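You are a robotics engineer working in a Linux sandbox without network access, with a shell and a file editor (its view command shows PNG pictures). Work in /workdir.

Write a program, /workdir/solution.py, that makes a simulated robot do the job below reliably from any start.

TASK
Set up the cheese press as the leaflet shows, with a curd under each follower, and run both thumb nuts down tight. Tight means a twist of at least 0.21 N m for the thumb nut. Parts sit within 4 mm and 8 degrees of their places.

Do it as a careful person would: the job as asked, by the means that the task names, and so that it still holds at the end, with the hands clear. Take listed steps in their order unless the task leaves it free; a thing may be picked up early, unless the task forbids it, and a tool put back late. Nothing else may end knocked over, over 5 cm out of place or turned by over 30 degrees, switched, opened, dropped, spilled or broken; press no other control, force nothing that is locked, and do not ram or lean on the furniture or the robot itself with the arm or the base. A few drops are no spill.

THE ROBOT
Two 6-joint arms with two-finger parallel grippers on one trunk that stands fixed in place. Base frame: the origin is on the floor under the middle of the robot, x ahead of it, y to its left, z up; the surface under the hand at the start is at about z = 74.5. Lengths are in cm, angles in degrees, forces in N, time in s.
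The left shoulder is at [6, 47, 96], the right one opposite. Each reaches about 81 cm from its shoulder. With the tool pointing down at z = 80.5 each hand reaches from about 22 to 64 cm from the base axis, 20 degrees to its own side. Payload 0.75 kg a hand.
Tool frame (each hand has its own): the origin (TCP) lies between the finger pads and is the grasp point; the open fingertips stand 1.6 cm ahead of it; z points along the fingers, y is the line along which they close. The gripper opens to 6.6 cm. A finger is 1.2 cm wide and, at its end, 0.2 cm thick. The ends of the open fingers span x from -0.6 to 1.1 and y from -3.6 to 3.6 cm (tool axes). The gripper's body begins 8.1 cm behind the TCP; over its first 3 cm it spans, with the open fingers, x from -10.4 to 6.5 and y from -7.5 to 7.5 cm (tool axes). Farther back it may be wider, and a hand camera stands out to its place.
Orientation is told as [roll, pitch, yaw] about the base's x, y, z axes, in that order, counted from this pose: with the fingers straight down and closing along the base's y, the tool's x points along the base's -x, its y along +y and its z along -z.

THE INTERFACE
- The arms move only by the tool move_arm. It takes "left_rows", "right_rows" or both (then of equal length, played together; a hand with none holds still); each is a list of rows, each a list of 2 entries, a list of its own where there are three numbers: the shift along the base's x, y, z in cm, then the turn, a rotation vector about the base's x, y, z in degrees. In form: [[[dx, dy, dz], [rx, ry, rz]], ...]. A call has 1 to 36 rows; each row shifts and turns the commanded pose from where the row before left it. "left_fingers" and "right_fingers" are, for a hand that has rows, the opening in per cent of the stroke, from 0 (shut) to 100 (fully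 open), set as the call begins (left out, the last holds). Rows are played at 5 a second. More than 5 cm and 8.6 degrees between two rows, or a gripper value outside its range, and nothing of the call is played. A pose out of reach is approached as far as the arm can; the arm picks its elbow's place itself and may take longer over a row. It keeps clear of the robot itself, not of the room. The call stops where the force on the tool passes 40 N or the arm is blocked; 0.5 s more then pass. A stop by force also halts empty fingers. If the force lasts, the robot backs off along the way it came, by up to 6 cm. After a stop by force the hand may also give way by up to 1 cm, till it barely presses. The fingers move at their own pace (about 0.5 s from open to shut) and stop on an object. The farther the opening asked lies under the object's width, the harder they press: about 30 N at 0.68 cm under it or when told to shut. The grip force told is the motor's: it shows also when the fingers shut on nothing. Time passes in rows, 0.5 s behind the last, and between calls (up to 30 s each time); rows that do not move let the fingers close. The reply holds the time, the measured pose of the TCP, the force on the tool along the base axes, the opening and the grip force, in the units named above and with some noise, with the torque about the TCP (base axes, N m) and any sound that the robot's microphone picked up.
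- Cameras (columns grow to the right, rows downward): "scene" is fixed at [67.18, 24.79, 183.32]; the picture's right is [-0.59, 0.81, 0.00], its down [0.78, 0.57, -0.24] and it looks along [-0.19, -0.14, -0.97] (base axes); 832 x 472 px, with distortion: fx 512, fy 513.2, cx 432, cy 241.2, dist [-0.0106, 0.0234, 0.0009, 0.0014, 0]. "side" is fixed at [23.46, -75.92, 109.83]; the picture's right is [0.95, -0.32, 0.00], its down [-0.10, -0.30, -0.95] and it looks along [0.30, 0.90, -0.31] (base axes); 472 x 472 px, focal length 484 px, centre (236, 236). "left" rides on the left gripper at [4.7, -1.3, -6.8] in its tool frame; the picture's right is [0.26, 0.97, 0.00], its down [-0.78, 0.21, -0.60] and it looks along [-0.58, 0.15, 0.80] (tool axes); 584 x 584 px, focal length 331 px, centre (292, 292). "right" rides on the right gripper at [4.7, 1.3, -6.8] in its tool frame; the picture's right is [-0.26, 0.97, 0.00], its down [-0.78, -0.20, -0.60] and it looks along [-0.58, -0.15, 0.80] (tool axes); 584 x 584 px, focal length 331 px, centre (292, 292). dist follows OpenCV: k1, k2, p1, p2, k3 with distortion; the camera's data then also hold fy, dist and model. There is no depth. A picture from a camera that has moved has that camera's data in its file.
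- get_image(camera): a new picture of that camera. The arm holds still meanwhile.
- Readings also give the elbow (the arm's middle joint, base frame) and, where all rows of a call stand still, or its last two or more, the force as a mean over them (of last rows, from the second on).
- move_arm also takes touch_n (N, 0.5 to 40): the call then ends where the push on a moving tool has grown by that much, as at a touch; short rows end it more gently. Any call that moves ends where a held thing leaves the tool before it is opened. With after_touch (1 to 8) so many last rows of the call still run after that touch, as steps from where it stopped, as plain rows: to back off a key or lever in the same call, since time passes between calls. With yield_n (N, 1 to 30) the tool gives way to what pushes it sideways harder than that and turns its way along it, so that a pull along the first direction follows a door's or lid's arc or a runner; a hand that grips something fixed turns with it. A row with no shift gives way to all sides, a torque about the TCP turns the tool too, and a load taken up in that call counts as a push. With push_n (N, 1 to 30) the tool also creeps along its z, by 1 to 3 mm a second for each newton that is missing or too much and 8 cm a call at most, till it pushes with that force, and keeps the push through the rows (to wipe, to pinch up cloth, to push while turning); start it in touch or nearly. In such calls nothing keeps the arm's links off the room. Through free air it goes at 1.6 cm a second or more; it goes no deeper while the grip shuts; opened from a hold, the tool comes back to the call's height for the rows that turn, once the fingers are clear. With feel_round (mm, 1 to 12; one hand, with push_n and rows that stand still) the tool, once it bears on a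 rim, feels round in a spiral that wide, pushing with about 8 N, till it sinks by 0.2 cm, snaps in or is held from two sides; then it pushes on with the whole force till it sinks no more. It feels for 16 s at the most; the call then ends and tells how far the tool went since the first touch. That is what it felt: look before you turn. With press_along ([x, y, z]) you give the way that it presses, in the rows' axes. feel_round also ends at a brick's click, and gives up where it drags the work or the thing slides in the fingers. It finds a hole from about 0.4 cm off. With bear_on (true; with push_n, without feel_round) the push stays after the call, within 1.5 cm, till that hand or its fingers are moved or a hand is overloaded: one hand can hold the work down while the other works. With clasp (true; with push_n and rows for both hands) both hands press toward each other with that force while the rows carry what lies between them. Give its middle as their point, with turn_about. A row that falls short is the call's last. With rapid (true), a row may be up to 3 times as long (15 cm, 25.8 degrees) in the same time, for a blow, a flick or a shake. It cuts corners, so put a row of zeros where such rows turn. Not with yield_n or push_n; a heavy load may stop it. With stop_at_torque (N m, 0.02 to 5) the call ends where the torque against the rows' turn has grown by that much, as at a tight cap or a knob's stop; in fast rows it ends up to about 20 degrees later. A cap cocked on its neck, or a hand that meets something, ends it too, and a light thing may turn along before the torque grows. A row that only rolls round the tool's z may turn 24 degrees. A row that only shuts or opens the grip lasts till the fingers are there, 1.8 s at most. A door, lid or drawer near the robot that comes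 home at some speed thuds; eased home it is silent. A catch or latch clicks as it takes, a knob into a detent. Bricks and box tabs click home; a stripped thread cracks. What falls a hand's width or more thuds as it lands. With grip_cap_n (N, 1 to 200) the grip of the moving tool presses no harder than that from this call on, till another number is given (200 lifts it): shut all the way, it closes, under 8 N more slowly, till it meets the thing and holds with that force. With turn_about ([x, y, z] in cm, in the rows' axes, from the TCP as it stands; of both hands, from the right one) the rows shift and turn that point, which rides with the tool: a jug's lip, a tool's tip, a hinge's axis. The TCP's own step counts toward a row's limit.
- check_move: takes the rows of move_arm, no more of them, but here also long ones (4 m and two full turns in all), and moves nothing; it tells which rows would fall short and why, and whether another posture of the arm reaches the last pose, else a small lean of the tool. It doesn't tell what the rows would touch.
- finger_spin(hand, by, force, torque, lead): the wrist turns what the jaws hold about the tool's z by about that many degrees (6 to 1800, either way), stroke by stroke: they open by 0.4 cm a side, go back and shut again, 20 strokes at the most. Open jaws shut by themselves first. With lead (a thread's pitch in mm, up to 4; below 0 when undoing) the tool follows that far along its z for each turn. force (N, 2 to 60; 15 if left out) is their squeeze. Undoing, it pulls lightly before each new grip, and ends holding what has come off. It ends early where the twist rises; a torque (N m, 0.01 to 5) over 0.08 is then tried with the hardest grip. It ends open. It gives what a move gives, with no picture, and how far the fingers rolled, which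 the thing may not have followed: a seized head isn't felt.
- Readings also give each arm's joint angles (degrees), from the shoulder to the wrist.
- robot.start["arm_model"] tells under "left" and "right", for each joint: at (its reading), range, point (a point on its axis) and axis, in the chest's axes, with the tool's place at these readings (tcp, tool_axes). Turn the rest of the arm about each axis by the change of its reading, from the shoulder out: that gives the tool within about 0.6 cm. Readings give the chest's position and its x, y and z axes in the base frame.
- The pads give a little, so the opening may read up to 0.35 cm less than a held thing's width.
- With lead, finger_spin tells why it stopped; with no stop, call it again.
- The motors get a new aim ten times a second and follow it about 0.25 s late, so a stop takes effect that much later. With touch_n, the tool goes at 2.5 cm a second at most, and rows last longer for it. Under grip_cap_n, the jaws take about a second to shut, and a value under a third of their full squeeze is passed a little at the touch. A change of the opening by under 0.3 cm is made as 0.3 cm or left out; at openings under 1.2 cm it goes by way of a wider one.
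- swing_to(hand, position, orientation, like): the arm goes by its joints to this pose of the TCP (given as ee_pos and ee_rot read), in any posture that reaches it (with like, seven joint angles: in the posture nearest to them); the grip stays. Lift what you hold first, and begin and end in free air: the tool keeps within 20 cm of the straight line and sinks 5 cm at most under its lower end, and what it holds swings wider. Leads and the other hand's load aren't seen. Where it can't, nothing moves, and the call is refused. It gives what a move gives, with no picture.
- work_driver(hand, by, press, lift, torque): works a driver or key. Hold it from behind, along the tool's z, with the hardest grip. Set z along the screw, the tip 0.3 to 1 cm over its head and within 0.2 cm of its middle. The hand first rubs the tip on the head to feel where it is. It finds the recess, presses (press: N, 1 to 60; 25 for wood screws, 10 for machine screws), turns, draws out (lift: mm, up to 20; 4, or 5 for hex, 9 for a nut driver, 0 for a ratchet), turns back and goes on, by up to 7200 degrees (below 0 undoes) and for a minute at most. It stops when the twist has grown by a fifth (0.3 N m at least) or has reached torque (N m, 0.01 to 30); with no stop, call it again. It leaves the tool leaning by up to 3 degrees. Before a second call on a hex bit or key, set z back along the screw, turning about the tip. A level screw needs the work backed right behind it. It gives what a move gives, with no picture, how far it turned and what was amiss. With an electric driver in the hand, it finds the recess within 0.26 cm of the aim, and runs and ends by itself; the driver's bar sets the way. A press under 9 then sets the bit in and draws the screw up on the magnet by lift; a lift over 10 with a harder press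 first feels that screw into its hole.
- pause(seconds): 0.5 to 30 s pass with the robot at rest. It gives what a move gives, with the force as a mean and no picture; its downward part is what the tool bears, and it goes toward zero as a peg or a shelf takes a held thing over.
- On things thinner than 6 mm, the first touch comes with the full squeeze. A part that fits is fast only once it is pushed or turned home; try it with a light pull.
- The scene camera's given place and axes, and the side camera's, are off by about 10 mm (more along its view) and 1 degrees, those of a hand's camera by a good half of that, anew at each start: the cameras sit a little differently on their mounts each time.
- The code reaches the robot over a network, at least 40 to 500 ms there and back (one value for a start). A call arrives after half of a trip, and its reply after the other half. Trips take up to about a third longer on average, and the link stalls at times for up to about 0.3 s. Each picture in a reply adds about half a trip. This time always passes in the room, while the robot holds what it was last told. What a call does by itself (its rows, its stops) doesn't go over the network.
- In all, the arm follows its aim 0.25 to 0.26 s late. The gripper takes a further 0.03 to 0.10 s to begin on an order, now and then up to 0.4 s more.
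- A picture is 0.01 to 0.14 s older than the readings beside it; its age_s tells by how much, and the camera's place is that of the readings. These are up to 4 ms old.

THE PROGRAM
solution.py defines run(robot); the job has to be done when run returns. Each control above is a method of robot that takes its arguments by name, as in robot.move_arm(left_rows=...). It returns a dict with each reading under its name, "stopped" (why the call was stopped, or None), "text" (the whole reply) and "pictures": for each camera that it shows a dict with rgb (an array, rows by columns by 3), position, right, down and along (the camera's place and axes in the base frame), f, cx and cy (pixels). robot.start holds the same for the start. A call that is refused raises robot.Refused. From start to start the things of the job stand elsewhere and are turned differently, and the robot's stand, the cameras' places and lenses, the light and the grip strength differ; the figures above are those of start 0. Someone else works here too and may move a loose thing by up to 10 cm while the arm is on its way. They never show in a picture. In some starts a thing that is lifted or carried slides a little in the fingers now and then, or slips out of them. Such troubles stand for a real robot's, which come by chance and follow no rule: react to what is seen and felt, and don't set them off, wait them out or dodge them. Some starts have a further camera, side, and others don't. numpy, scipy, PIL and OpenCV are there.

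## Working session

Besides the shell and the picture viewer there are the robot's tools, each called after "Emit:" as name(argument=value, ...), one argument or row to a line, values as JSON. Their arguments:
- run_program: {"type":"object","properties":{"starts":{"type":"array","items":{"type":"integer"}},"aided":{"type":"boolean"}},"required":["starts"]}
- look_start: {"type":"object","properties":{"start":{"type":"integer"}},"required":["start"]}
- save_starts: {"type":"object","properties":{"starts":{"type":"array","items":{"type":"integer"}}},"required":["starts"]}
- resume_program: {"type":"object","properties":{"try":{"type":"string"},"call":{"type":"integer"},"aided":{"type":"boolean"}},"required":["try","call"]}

Start 0 reads:
time: 0.0
left_ee_pos: [26.6, 11.57, 108.18]
left_ee_rot: [0.6, 0.2, -0.1]
left_contact_force: [-0.5, -0.1, 1.0]
left_moment: [0.02, 0.03, -0.01]
left_width: 6.59
left_finger_force: 0.0
left_joint angles: [59.9, 10.7, 0.0, 72.0, 0.0, 97.9, 59.7]
left_elbow: [11.69, 37.12, 124.42]
right_ee_pos: [37.77, -17.93, 99.13]
right_ee_rot: [-0.5, 0.6, 0.1]
right_contact_force: [-0.5, -0.7, 0.1]
right_moment: [0.02, 0.01, 0.02]
right_width: 6.59
right_finger_force: 0.0
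right_joint angles: [42.4, 15.2, 0.0, 83.0, 0.0, 82.7, 42.2]
right_elbow: [16.0, -37.81, 123.41]
chest position: [0.01, 0.01, 96.0]
chest axes: [[1.0, 0.0, 0.0], [0.0, 1.0, 0.0], [0.0, 0.0, 1.0]]
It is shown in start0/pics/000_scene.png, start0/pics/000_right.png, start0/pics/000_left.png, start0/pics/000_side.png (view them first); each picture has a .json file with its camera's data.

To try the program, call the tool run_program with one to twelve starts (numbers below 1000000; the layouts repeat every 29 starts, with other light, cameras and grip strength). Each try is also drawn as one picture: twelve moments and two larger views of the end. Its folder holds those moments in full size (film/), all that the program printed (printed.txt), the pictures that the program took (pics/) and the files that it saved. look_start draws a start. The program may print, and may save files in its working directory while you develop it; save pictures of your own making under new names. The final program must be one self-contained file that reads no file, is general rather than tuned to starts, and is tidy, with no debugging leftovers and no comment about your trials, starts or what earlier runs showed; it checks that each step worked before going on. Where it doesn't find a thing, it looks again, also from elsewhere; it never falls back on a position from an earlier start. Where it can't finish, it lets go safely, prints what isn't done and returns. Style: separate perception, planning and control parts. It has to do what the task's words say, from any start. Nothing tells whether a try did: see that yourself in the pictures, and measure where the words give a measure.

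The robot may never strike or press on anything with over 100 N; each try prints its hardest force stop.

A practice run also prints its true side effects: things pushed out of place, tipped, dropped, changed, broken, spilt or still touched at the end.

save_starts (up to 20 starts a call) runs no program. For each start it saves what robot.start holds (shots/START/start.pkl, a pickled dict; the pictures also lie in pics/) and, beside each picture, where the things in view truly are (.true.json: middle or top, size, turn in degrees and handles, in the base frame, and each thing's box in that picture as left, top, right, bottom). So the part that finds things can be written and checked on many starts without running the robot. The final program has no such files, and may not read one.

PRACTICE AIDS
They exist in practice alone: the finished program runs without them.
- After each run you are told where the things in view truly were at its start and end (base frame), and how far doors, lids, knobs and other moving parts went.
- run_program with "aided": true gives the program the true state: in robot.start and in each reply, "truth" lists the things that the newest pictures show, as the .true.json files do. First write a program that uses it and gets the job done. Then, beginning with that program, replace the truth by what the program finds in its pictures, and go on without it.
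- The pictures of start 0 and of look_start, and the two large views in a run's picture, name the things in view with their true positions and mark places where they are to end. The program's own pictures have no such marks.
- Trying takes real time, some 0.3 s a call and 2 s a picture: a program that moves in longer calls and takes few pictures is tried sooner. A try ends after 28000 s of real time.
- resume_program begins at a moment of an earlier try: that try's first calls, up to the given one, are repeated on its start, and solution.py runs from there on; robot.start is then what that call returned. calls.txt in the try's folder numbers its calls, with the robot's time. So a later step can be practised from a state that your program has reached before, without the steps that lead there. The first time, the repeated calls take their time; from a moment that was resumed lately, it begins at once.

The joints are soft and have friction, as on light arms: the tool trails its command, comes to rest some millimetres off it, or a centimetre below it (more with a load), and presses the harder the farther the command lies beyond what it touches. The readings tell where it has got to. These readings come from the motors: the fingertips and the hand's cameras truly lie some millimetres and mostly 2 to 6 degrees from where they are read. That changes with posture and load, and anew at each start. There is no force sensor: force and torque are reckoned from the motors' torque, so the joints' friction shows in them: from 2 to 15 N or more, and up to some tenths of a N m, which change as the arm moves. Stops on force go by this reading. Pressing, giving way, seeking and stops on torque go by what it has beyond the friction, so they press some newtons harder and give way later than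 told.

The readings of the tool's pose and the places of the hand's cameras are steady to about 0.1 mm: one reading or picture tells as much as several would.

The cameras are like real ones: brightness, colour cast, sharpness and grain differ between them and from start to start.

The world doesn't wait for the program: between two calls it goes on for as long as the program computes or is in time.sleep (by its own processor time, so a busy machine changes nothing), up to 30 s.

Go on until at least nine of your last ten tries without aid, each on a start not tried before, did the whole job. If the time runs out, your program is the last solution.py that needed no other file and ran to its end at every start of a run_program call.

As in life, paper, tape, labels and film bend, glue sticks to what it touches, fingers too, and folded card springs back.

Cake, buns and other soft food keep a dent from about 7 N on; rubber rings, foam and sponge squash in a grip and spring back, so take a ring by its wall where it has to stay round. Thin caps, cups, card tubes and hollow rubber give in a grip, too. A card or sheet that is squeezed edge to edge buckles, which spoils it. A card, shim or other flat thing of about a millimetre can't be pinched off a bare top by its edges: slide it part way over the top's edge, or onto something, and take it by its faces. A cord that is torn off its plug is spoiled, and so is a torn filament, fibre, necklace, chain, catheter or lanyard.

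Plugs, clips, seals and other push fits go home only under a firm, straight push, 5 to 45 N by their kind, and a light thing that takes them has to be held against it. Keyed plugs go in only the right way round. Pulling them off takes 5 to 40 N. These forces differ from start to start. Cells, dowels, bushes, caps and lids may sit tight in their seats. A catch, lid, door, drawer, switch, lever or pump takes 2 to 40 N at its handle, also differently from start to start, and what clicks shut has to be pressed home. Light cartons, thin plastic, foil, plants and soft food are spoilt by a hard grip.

```bash
cd /workdir; ls -laR . | head -50; nproc; free -g; python3 -c "import numpy, scipy, cv2, PIL; print(numpy.__version__, scipy.__version__, cv2.__version__, PIL.__version__)"; python3 --version; pip list 2>/dev/null
```

```text
.:
total 16
drwxr-xr-x  4 agent agent 4096 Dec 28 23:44 .
drwxr-xr-x 22 root  root  4096 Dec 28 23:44 ..
drwxr-xr-x  2 agent agent 4096 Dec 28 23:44 pics
drwxr-xr-x  3 agent agent 4096 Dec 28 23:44 start0

./pics:
total 8
drwxr-xr-x 2 agent agent 4096 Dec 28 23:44 .
drwxr-xr-x 4 agent agent 4096 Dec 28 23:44 ..

./start0:
total 12
drwxr-xr-x 3 agent agent 4096 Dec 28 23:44 .
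drwxr-xr-x 4 agent agent 4096 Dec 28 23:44 ..
drwxr-xr-x 2 agent agent 4096 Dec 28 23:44 pics

./start0/pics:
total 2164
drwxr-xr-x 2 agent agent   4096 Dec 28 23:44 .
drwxr-xr-x 3 agent agent   4096 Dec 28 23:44 ..
-rw-r--r-- 1 agent agent    193 Jan  1  1970 000_left.json
-rw-r--r-- 1 agent agent 543542 Jan  1  1970 000_left.png
-rw-r--r-- 1 agent agent    199 Jan  1  1970 000_right.json
-rw-r--r-- 1 agent agent 542034 Jan  1  1970 000_right.png
-rw-r--r-- 1 agent agent    271 Jan  1  1970 000_scene.json
-rw-r--r-- 1 agent agent 691836 Jan  1  1970 000_scene.png
-rw-r--r-- 1 agent agent    195 Jan  1  1970 000_side.json
-rw-r--r-- 1 agent agent 406338 Jan  1  1970 000_side.png
2
               total        used        free      shared  buff/cache   available
Mem:               3           0           3           0           0           3
Swap:              0           0           0
2.3.5 1.16.1 4.12.0 12.3.0
Python 3.13.15
```

View /workdir/start0/pics/000_scene.png

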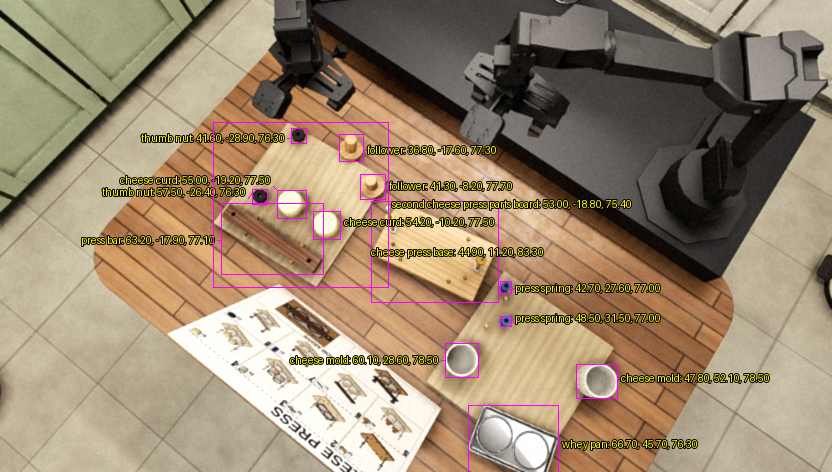

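View /workdir/start0/pics/000_right.png

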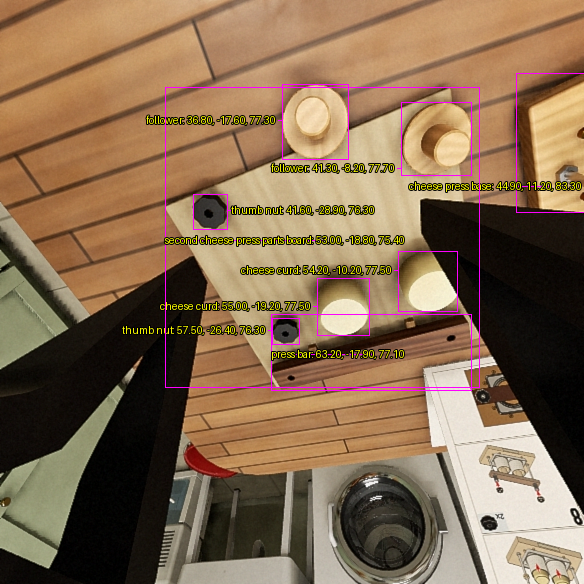

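View /workdir/start0/pics/000_left.png

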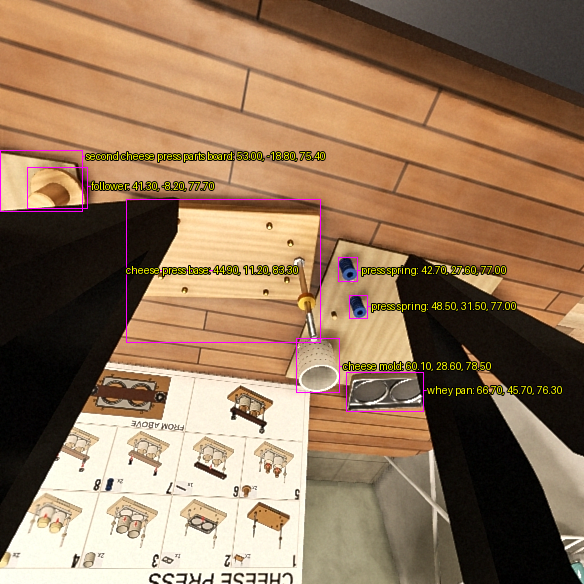

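View /workdir/start0/pics/000_side.png

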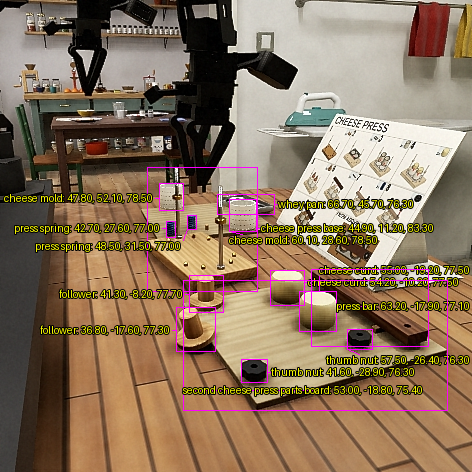

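Emit:
save_starts(
  starts=[0,1,2,3,4,5,6,7,8,9,10,11,12,13,14,15,16,17,18,19],
)

```text
shots/0: start.pkl, pics/000_scene.true.json, pics/000_right.true.json, pics/000_left.true.json, pics/000_side.true.json
shots/1: start.pkl, pics/000_scene.true.json, pics/000_right.true.json, pics/000_left.true.json, pics/000_side.true.json
shots/2: start.pkl, pics/000_scene.true.json, pics/000_right.true.json, pics/000_left.true.json, pics/000_side.true.json
shots/3: start.pkl, pics/000_scene.true.json, pics/000_right.true.json, pics/000_left.true.json, pics/000_side.true.json
shots/4: start.pkl, pics/000_scene.true.json, pics/000_right.true.json, pics/000_left.true.json, pics/000_side.true.json
shots/5: start.pkl, pics/000_scene.true.json, pics/000_right.true.json, pics/000_left.true.json, pics/000_side.true.json
shots/6: start.pkl, pics/000_scene.true.json, pics/000_right.true.json, pics/000_left.true.json, pics/000_side.true.json
shots/7: start.pkl, pics/000_scene.true.json, pics/000_right.true.json, pics/000_left.true.json, pics/000_side.true.json
shots/8: start.pkl, pics/000_scene.true.json, pics/000_right.true.json, pics/000_left.true.json, pics/000_side.true.json
shots/9: start.pkl, pics/000_scene.true.json, pics/000_right.true.json, pics/000_left.true.json, pics/000_side.true.json
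shots/10: start.pkl, pics/000_scene.true.json, pics/000_right.true.json, pics/000_left.true.json, pics/000_side.true.json
shots/11: start.pkl, pics/000_scene.true.json, pics/000_right.true.json, pics/000_left.true.json, pics/000_side.true.json
shots/12: start.pkl, pics/000_scene.true.json, pics/000_right.true.json, pics/000_left.true.json, pics/000_side.true.json
shots/13: start.pkl, pics/000_scene.true.json, pics/000_right.true.json, pics/000_left.true.json, pics/000_side.true.json
shots/14: start.pkl, pics/000_scene.true.json, pics/000_right.true.json, pics/000_left.true.json, pics/000_side.true.json
shots/15: start.pkl, pics/000_scene.true.json, pics/000_right.true.json, pics/000_left.true.json, pics/000_side.true.json
shots/16: start.pkl, pics/000_scene.true.json, pics/000_right.true.json, pics/000_left.true.json, pics/000_side.true.json
shots/17: start.pkl, pics/000_scene.true.json, pics/000_right.true.json, pics/000_left.true.json, pics/000_side.true.json
shots/18: start.pkl, pics/000_scene.true.json, pics/000_right.true.json, pics/000_left.true.json, pics/000_side.true.json
shots/19: start.pkl, pics/000_scene.true.json, pics/000_right.true.json, pics/000_left.true.json, pics/000_side.true.json
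```

```bash
cd /workdir; cat start0/pics/*.json; ls -R shots | head -30
```

```text
{"position": [21.82, 10.3, 114.96], "right": [-0.2567, 0.9665, 0.01], "down": [0.7789, 0.2008, 0.5942], "along": [0.5722, 0.1603, -0.8043], "f": 330.7, "cx": 292.0, "cy": 292.0, "age_s": 0.044}{"position": [33.03, -16.62, 105.93], "right": [0.2511, 0.9679, -0.0127], "down": [0.7835, -0.1954, 0.5899], "along": [0.5685, -0.1581, -0.8074], "f": 330.7, "cx": 292.0, "cy": 292.0, "age_s": 0.038}{"position": [67.18, 24.79, 183.32], "right": [-0.59, 0.8074, 0.0], "down": [0.7841, 0.573, -0.2386], "along": [-0.1926, -0.1408, -0.9711], "f": 512.0, "cx": 432.0, "cy": 241.2, "fy": 513.2, "dist": [-0.0106, 0.0234, 0.0009, 0.0014, 0], "model": "radial", "age_s": 0.086}{"position": [23.46, -75.92, 109.83], "right": [0.9478, -0.319, 0.0], "down": [-0.0998, -0.2965, -0.9498], "along": [0.303, 0.9002, -0.3128], "f": 484.4, "cx": 236.0, "cy": 236.0, "age_s": 0.068}shots:
0
1
10
11
12
13
14
15
16
17
18
19
2
3
4
5
6
7
8
9

shots/0:
pics
start.pkl

shots/0/pics:
000_left.json
000_left.png
000_left.true.json
```

Emit:
save_starts(
  starts=[20,21,22,23,24,25,26,27,28],
)

```text
shots/20: start.pkl, pics/000_scene.true.json, pics/000_right.true.json, pics/000_left.true.json, pics/000_side.true.json
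shots/21: start.pkl, pics/000_scene.true.json, pics/000_right.true.json, pics/000_left.true.json, pics/000_side.true.json
shots/22: start.pkl, pics/000_scene.true.json, pics/000_right.true.json, pics/000_left.true.json, pics/000_side.true.json
shots/23: start.pkl, pics/000_scene.true.json, pics/000_right.true.json, pics/000_left.true.json, pics/000_side.true.json
shots/24: start.pkl, pics/000_scene.true.json, pics/000_right.true.json, pics/000_left.true.json, pics/000_side.true.json
shots/25: start.pkl, pics/000_scene.true.json, pics/000_right.true.json, pics/000_left.true.json, pics/000_side.true.json
shots/26: start.pkl, pics/000_scene.true.json, pics/000_right.true.json, pics/000_left.true.json, pics/000_side.true.json
shots/27: start.pkl, pics/000_scene.true.json, pics/000_right.true.json, pics/000_left.true.json, pics/000_side.true.json
shots/28: start.pkl, pics/000_scene.true.json, pics/000_right.true.json, pics/000_left.true.json, pics/000_side.true.json
```

```bash
cd /workdir; cat shots/0/pics/000_scene.true.json; echo; python3 -c "
import pickle
s=pickle.load(open('shots/0/start.pkl','rb'))
for k,v in s.items():
    if k=='pictures':
        for c,p in v.items(): print(c,{kk:(vv if kk!='rgb' else vv.shape) for kk,vv in p.items()})
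    else: print(k,':',v)
"
```

```text
{"time_s": 0.0, "things": [{"name": "cheese press base", "centre": [44.9, 11.2, 83.3], "size": [23.5, 13.0, 17.6], "yaw": 101.0, "tilt": 0, "foot_top_z": [74.5, 92.1], "box": [371, 201, 498, 302]}, {"name": "whey pan", "centre": [66.7, 45.7, 76.3], "size": [15.6, 9.0, 1.6], "yaw": 103.0, "tilt": 0, "foot_top_z": [75.5, 77.1], "box": [468, 405, 558, 482]}, {"name": "cheese mold", "centre": [47.8, 52.1, 78.5], "size": [6.2, 6.2, 6.0], "yaw": -107.0, "tilt": 0, "foot_top_z": [75.5, 81.5], "box": [576, 364, 617, 398]}, {"name": "cheese curd", "centre": [54.2, -10.2, 77.5], "size": [5.3, 5.3, 4.0], "yaw": -85.0, "tilt": 0, "foot_top_z": [75.5, 79.5], "box": [313, 211, 340, 239]}, {"name": "follower", "centre": [36.8, -17.6, 77.3], "size": [5.5, 5.5, 4.5], "yaw": 173.0, "tilt": 15, "foot_top_z": [74.3, 80.3], "box": [339, 134, 363, 161]}, {"name": "cheese mold", "centre": [60.1, 28.6, 78.5], "size": [6.2, 6.2, 6.0], "yaw": -52.0, "tilt": 0, "foot_top_z": [75.5, 81.5], "box": [445, 343, 478, 377]}, {"name": "cheese curd", "centre": [55.0, -19.2, 77.5], "size": [5.3, 5.3, 4.0], "yaw": -85.0, "tilt": 0, "foot_top_z": [75.5, 79.5], "box": [277, 190, 306, 218]}, {"name": "follower", "centre": [41.3, -8.2, 77.7], "size": [5.5, 5.5, 4.5], "yaw": -61.0, "tilt": 0, "foot_top_z": [75.5, 80.0], "box": [360, 174, 385, 199]}, {"name": "press bar", "centre": [63.2, -17.9, 77.1], "size": [23.5, 3.4, 1.6], "yaw": -85.0, "tilt": 0, "foot_top_z": [76.3, 77.9], "box": [221, 203, 323, 274]}, {"name": "press spring", "centre": [48.5, 31.5, 77.0], "size": [2.0, 2.0, 3.0], "yaw": 86.0, "tilt": 0, "foot_top_z": [75.5, 78.5], "box": [500, 316, 511, 326]}, {"name": "press spring", "centre": [42.7, 27.6, 77.0], "size": [2.0, 2.0, 3.0], "yaw": -178.0, "tilt": 0, "foot_top_z":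 [75.5, 78.5], "box": [500, 281, 511, 293]}, {"name": "thumb nut", "centre": [57.5, -26.4, 76.3], "size": [3.2, 3.2, 1.6], "yaw": 131.0, "tilt": 0, "foot_top_z": [75.5, 77.1], "box": [252, 189, 267, 204]}, {"name": "thumb nut", "centre": [41.6, -28.9, 76.3], "size": [3.2, 3.2, 1.6], "yaw": 155.0, "tilt": 0, "foot_top_z": [75.5, 77.1], "box": [291, 128, 306, 143]}, {"name": "second cheese press parts board", "centre": [53.0, -18.8, 75.4], "size": [27.0, 28.0, 1.8], "yaw": -85.0, "tilt": 0, "foot_top_z": [74.5, 76.3], "box": [213, 122, 388, 287]}]}
stopped : None
text : time: 0.0
left_ee_pos: [26.6, 11.57, 108.18]
left_ee_rot: [0.6, 0.2, -0.1]
left_contact_force: [-0.5, -0.1, 1.0]
left_moment: [0.02, 0.03, -0.01]
left_width: 6.59
left_finger_force: 0.0
left_joint angles: [59.9, 10.7, 0.0, 72.0, 0.0, 97.9, 59.7]
left_elbow: [11.69, 37.12, 124.42]
right_ee_pos: [37.77, -17.93, 99.13]
right_ee_rot: [-0.5, 0.6, 0.1]
right_contact_force: [-0.5, -0.7, 0.1]
right_moment: [0.02, 0.01, 0.02]
right_width: 6.59
right_finger_force: 0.0
right_joint angles: [42.4, 15.2, 0.0, 83.0, 0.0, 82.7, 42.2]
right_elbow: [16.0, -37.81, 123.41]
chest position: [0.01, 0.01, 96.0]
chest axes: [[1.0, 0.0, 0.0], [0.0, 1.0, 0.0], [0.0, 0.0, 1.0]]
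time : 0.0
left_ee_pos : [26.6, 11.57, 108.18]
left_ee_rot : [0.6, 0.2, -0.1]
left_contact_force : [-0.5, -0.1, 1.0]
left_moment : [0.02, 0.03, -0.01]
left_width : 6.59
left_finger_force : 0.0
left_joint angles : [59.9, 10.7, 0.0, 72.0, 0.0, 97.9, 59.7]
left_elbow : [11.69, 37.12, 124.42]
right_ee_pos : [37.77, -17.93, 99.13]
right_ee_rot : [-0.5, 0.6, 0.1]
right_contact_force : [-0.5, -0.7, 0.1]
right_moment : [0.02, 0.01, 0.02]
right_width : 6.59
right_finger_force : 0.0
right_joint angles : [42.4, 15.2, 0.0, 83.0, 0.0, 82.7, 42.2]
right_elbow : [16.0, -37.81, 123.41]
chest position : [0.01, 0.01, 96.0]
chest axes : [[1.0, 0.0, 0.0], [0.0, 1.0, 0.0], [0.0, 0.0, 1.0]]
scene {'position': array([ 67.18,  24.79, 183.32]), 'right': array([-0.59  ,  0.8074,  0.    ]), 'down': array([ 0.7841,  0.573 , -0.2386]), 'along': array([-0.1926, -0.1408, -0.9711]), 'f': 512.0, 'cx': 432.0, 'cy': 241.2, 'fy': 513.2, 'dist': array([-0.0106,  0.0234,  0.0009,  0.0014,  0.    ]), 'model': 'radial', 'age_s': 0.086, 'rgb': (472, 832, 3)}
right {'position': array([ 33.03, -16.62, 105.93]), 'right': array([ 0.2511,  0.9679, -0.0127]), 'down': array([ 0.7835, -0.1954,  0.5899]), 'along': array([ 0.5685, -0.1581, -0.8074]), 'f': 330.7, 'cx': 292.0, 'cy': 292.0, 'age_s': 0.038, 'rgb': (584, 584, 3)}
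left {'position': array([ 21.82,  10.3 , 114.96]), 'right': array([-0.2567,  0.9665,  0.01  ]), 'down': array([0.7789, 0.2008, 0.5942]), 'along': array([ 0.5722,  0.1603, -0.8043]), 'f': 330.7, 'cx': 292.0, 'cy': 292.0, 'age_s': 0.044, 'rgb': (584, 584, 3)}
side {'position': array([ 23.46, -75.92, 109.83]), 'right': array([ 0.9478, -0.319 ,  0.    ]), 'down': array([-0.0998, -0.2965, -0.9498]), 'along': array([ 0.303 ,  0.9002, -0.3128]), 'f': 484.4, 'cx': 236.0, 'cy': 236.0, 'age_s': 0.068, 'rgb': (472, 472, 3)}
arm_model : {'left': {'at': [59.85, 10.74, 0.01, 72.01, -0.03, 97.88, 59.72], 'range': [[-175.0, 175.0], [-104.0, 70.0], [0.0, 0.0], [2.0, 178.0], [-175.0, 175.0], [-105.0, 126.0], [-175.0, 175.0]], 'point': [[6.0, 47.0, -4.8], [6.0, 47.0, 0.0], [6.0, 47.0, 0.0], [11.75, 37.11, 28.36], [21.71, 19.95, 30.89], [26.69, 11.37, 32.15], [26.64, 11.47, 21.68]], 'axis': [[0.0, 0.0, -1.0], [0.8647, 0.5022, 0.0], [0.0, 0.0, 0.0], [0.8647, 0.5022, 0.0], [-0.4982, 0.8578, -0.1262], [0.8647, 0.5023, 0.0006], [0.005, -0.0098, 0.9999]], 'slides': [False, False, False, False, False, False, False], 'tcp': [26.6, 11.57, 12.18], 'tool_axes': [[-1.0, 0.0014, 0.0042], [0.0014, 1.0, 0.0098], [-0.0042, 0.0098, -0.9999]]}, 'right': {'at': [42.44, 15.21, 0.0, 82.96, 0.03, 82.65, 42.25], 'range': [[-175.0, 175.0], [-104.0, 70.0], [0.0, 0.0], [2.0, 178.0], [-175.0, 175.0], [-105.0, 126.0], [-175.0, 175.0]], 'point': [[6.0, -47.0, -4.81], [6.0, -47.0, 0.0], [6.0, -47.0, 0.0], [16.05, -37.81, 27.39], [30.66, -24.45, 24.55], [37.96, -17.77, 23.13], [37.85, -17.87, 12.65]], 'axis': [[0.0, 0.0, 1.0], [-0.6749, 0.7379, 0.0], [0.0, 0.0, 0.0], [-0.6749, 0.7379, 0.0], [0.7305, 0.668, -0.142], [-0.6748, 0.738, 0.0005], [-0.0109, -0.0093, -0.9999]], 'slides': [False, False, False, False, False, False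, False], 'tcp': [37.75, -17.95, 3.15], 'tool_axes': [[-0.9999, -0.0025, 0.0101], [-0.0026, 1.0, -0.0093], [-0.0101, -0.0093, -0.9999]]}}
```

View /workdir/shots/0/pics/000_scene.png

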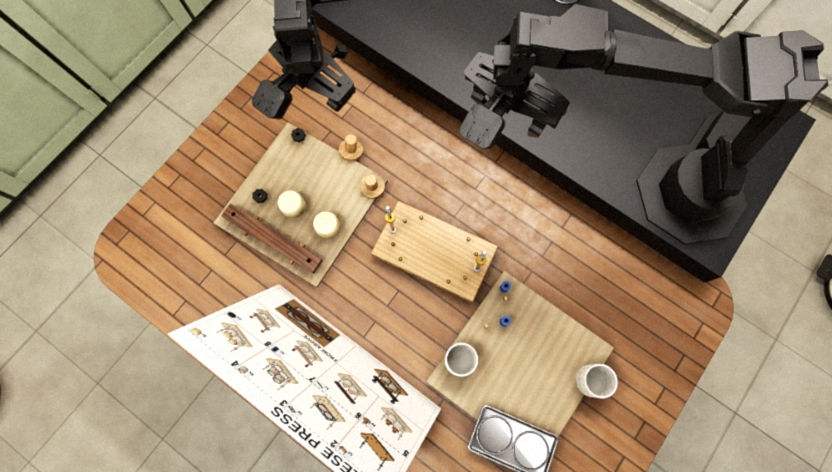

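```bash
cd /workdir; mkdir -p v; python3 -c "
import cv2,numpy as np
for k in range(5):
    ims=[]
    for s in range(k*6,k*6+6):
        if s<29:
            im=cv2.imread(f'shots/{s}/pics/000_scene.png'); im=cv2.resize(im,(832,472)) if im.shape[:2]!=(472,832) else im
            cv2.putText(im,str(s),(10,30),0,1,(0,0,255),2)
        else: im=np.zeros((472,832,3),np.uint8)
        ims.append(im)
    m=np.vstack([np.hstack(ims[i:i+2]) for i in range(0,6,2)])
    cv2.imwrite(f'v/m{k}.png',m)
"
python3 -c "
import pickle,json
for s in range(29):
    d=pickle.load(open(f'shots/{s}/start.pkl','rb'))
    print(s,[(c,p['rgb'].shape[:2],round(p['f'])) for c,p in d['pictures'].items()],d['pictures']['scene']['position'],d['left_ee_pos'],d['right_ee_pos'],d['chest position'])
"
```

```text
0 [('scene', (472, 832), 512), ('right', (584, 584), 331), ('left', (584, 584), 331), ('side', (472, 472), 484)] [ 67.18  24.79 183.32] [26.6, 11.57, 108.18] [37.77, -17.93, 99.13] [0.01, 0.01, 96.0]
1 [('scene', (472, 832), 575), ('right', (584, 584), 331), ('left', (584, 584), 331), ('side', (472, 472), 497)] [ 63.17   0.69 186.71] [34.39, 8.28, 102.58] [33.92, -24.51, 108.59] [-0.01, 0.01, 96.0]
2 [('scene', (472, 832), 409), ('right', (584, 584), 331), ('left', (584, 584), 331), ('side', (472, 472), 600)] [ 55.32  14.27 191.71] [34.34, 8.67, 102.38] [36.25, -20.78, 102.1] [-0.01, 0.01, 96.0]
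3 [('scene', (472, 832), 537), ('right', (584, 584), 331), ('left', (584, 584), 331), ('side', (472, 472), 525)] [ 23.54  20.02 180.53] [28.0, 7.52, 106.06] [36.9, -19.7, 103.38] [0.0, 0.01, 96.0]
4 [('scene', (472, 832), 491), ('right', (584, 584), 331), ('left', (584, 584), 331), ('side', (472, 472), 470)] [ 25.83  32.68 182.56] [32.88, 13.17, 100.75] [35.07, -22.91, 106.38] [-0.01, 0.02, 96.02]
5 [('scene', (472, 832), 640), ('right', (584, 584), 331), ('left', (584, 584), 331), ('side', (472, 472), 648)] [ 16.16  -0.56 181.71] [27.75, 8.69, 108.04] [46.59, -29.3, 99.06] [0.0, 0.01, 95.99]
6 [('scene', (472, 832), 625), ('right', (584, 584), 331), ('left', (584, 584), 331), ('side', (472, 472), 648)] [ 57.51  -6.24 184.5 ] [28.63, 4.51, 106.45] [33.21, -25.48, 109.44] [0.0, -0.01, 96.0]
7 [('scene', (472, 832), 640), ('right', (584, 584), 331), ('left', (584, 584), 331), ('side', (472, 472), 519)] [ 11.6   13.22 226.08] [37.17, 65.27, 95.38] [33.74, -24.73, 106.4] [0.02, 0.0, 96.0]
8 [('scene', (472, 832), 610), ('right', (584, 584), 331), ('left', (584, 584), 331), ('side', (472, 472), 501)] [ 79.18   6.56 178.42] [38.79, 15.51, 96.77] [38.09, -17.19, 96.8] [-0.0, 0.01, 95.99]
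9 [('scene', (472, 832), 601), ('right', (584, 584), 331), ('left', (584, 584), 331), ('side', (472, 472), 508)] [ 26.72  28.52 181.35] [33.1, 12.48, 101.33] [30.83, -17.47, 106.71] [-0.0, -0.0, 96.0]
10 [('scene', (472, 832), 640), ('right', (584, 584), 331), ('left', (584, 584), 331), ('side', (472, 472), 443)] [ 21.7    8.15 189.45] [31.74, 15.7, 106.99] [27.74, -8.41, 108.22] [-0.01, 0.02, 96.01]
11 [('scene', (472, 832), 640), ('right', (584, 584), 331), ('left', (584, 584), 331), ('side', (472, 472), 568)] [ 72.44  28.57 216.43] [34.28, 9.06, 103.97] [30.61, -17.83, 108.06] [0.01, 0.0, 96.0]
12 [('scene', (472, 832), 640), ('right', (584, 584), 331), ('left', (584, 584), 331), ('side', (472, 472), 505)] [ 12.11 -13.64 212.88] [33.26, 12.14, 100.41] [29.68, -19.32, 109.25] [0.01, -0.02, 96.0]
13 [('scene', (472, 832), 576), ('right', (584, 584), 331), ('left', (584, 584), 331), ('side', (472, 472), 631)] [ 24.65  36.05 182.95] [33.27, 12.17, 101.43] [41.1, -24.53, 100.35] [0.0, 0.0, 96.01]
14 [('scene', (472, 832), 619), ('right', (584, 584), 331), ('left', (584, 584), 331), ('side', (472, 472), 648)] [ 68.73  17.06 182.33] [35.43, 22.27, 106.91] [34.12, -9.46, 101.56] [0.01, -0.01, 96.01]
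15 [('scene', (472, 832), 640), ('right', (584, 584), 331), ('left', (584, 584), 331), ('side', (472, 472), 501)] [ 12.39   4.33 219.66] [35.37, -0.44, 96.49] [43.31, -38.99, 101.07] [0.0, 0.02, 96.02]
16 [('scene', (472, 832), 640), ('right', (584, 584), 331), ('left', (584, 584), 331), ('side', (472, 472), 648)] [ 20.94  15.15 187.43] [33.8, 10.48, 99.74] [31.77, -15.53, 106.01] [0.01, -0.01, 96.0]
17 [('scene', (472, 832), 566), ('right', (584, 584), 331), ('left', (584, 584), 331), ('side', (472, 472), 570)] [ 24.81 -11.34 181.14] [27.68, 8.77, 106.96] [34.63, -23.49, 103.03] [-0.02, 0.01, 96.01]
18 [('scene', (472, 832), 536), ('right', (584, 584), 331), ('left', (584, 584), 331), ('side', (472, 472), 629)] [ 72.92  -9.84 179.57] [39.87, 12.57, 96.68] [32.32, -14.53, 105.65] [-0.0, -0.02, 95.99]
19 [('scene', (472, 832), 580), ('right', (584, 584), 331), ('left', (584, 584), 331), ('side', (472, 472), 648)] [ 53.14  12.69 187.83] [35.05, 5.08, 100.85] [34.53, -23.62, 103.38] [0.0, 0.0, 95.99]
20 [('scene', (472, 832), 582), ('right', (584, 584), 331), ('left', (584, 584), 331), ('side', (472, 472), 589)] [ 18.5   34.93 180.78] [27.36, 9.59, 105.87] [40.17, -29.7, 107.94] [0.0, -0.01, 96.01]
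21 [('scene', (472, 832), 507), ('right', (584, 584), 331), ('left', (584, 584), 331), ('side', (472, 472), 561)] [ 61.97  30.77 181.62] [33.99, 9.92, 102.14] [37.17, -19.2, 102.02] [-0.0, -0.01, 95.99]
22 [('scene', (472, 832), 640), ('right', (584, 584), 331), ('left', (584, 584), 331), ('side', (472, 472), 519)] [ 15.25  -0.95 212.29] [28.23, 6.68, 105.98] [36.89, -19.71, 100.25] [-0.01, 0.0, 96.0]
23 [('scene', (472, 832), 538), ('right', (584, 584), 331), ('left', (584, 584), 331), ('side', (472, 472), 617)] [ 36.57  19.81 189.12] [33.29, 12.09, 99.38] [35.81, -21.7, 102.11] [0.0, 0.01, 96.01]
24 [('scene', (472, 832), 533), ('right', (584, 584), 331), ('left', (584, 584), 331), ('side', (472, 472), 500)] [ 51.14  30.93 218.85] [34.3, 8.76, 96.7] [35.42, -22.29, 105.36] [0.01, -0.0, 96.0]
25 [('scene', (472, 832), 640), ('right', (584, 584), 331), ('left', (584, 584), 331), ('side', (472, 472), 648)] [ 11.16  -9.34 213.84] [27.82, 8.25, 106.07] [31.42, -16.31, 106.04] [0.0, 0.02, 96.0]
26 [('scene', (472, 832), 640), ('right', (584, 584), 331), ('left', (584, 584), 331), ('side', (472, 472), 556)] [ 64.3    6.77 225.65] [33.89, 10.46, 104.4] [36.08, -21.22, 106.06] [-0.01, 0.0, 95.98]
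27 [('scene', (472, 832), 511), ('right', (584, 584), 331), ('left', (584, 584), 331), ('side', (472, 472), 502)] [ 22.98  32.49 179.49] [39.36, 13.99, 96.75] [37.48, -23.49, 100.76] [0.0, 0.0, 96.0]
28 [('scene', (472, 832), 400), ('right', (584, 584), 331), ('left', (584, 584), 331), ('side', (472, 472), 648)] [ 44.53  13.92 185.15] [35.06, 4.94, 100.27] [43.57, -33.46, 105.62] [0.0, -0.01, 95.99]
```

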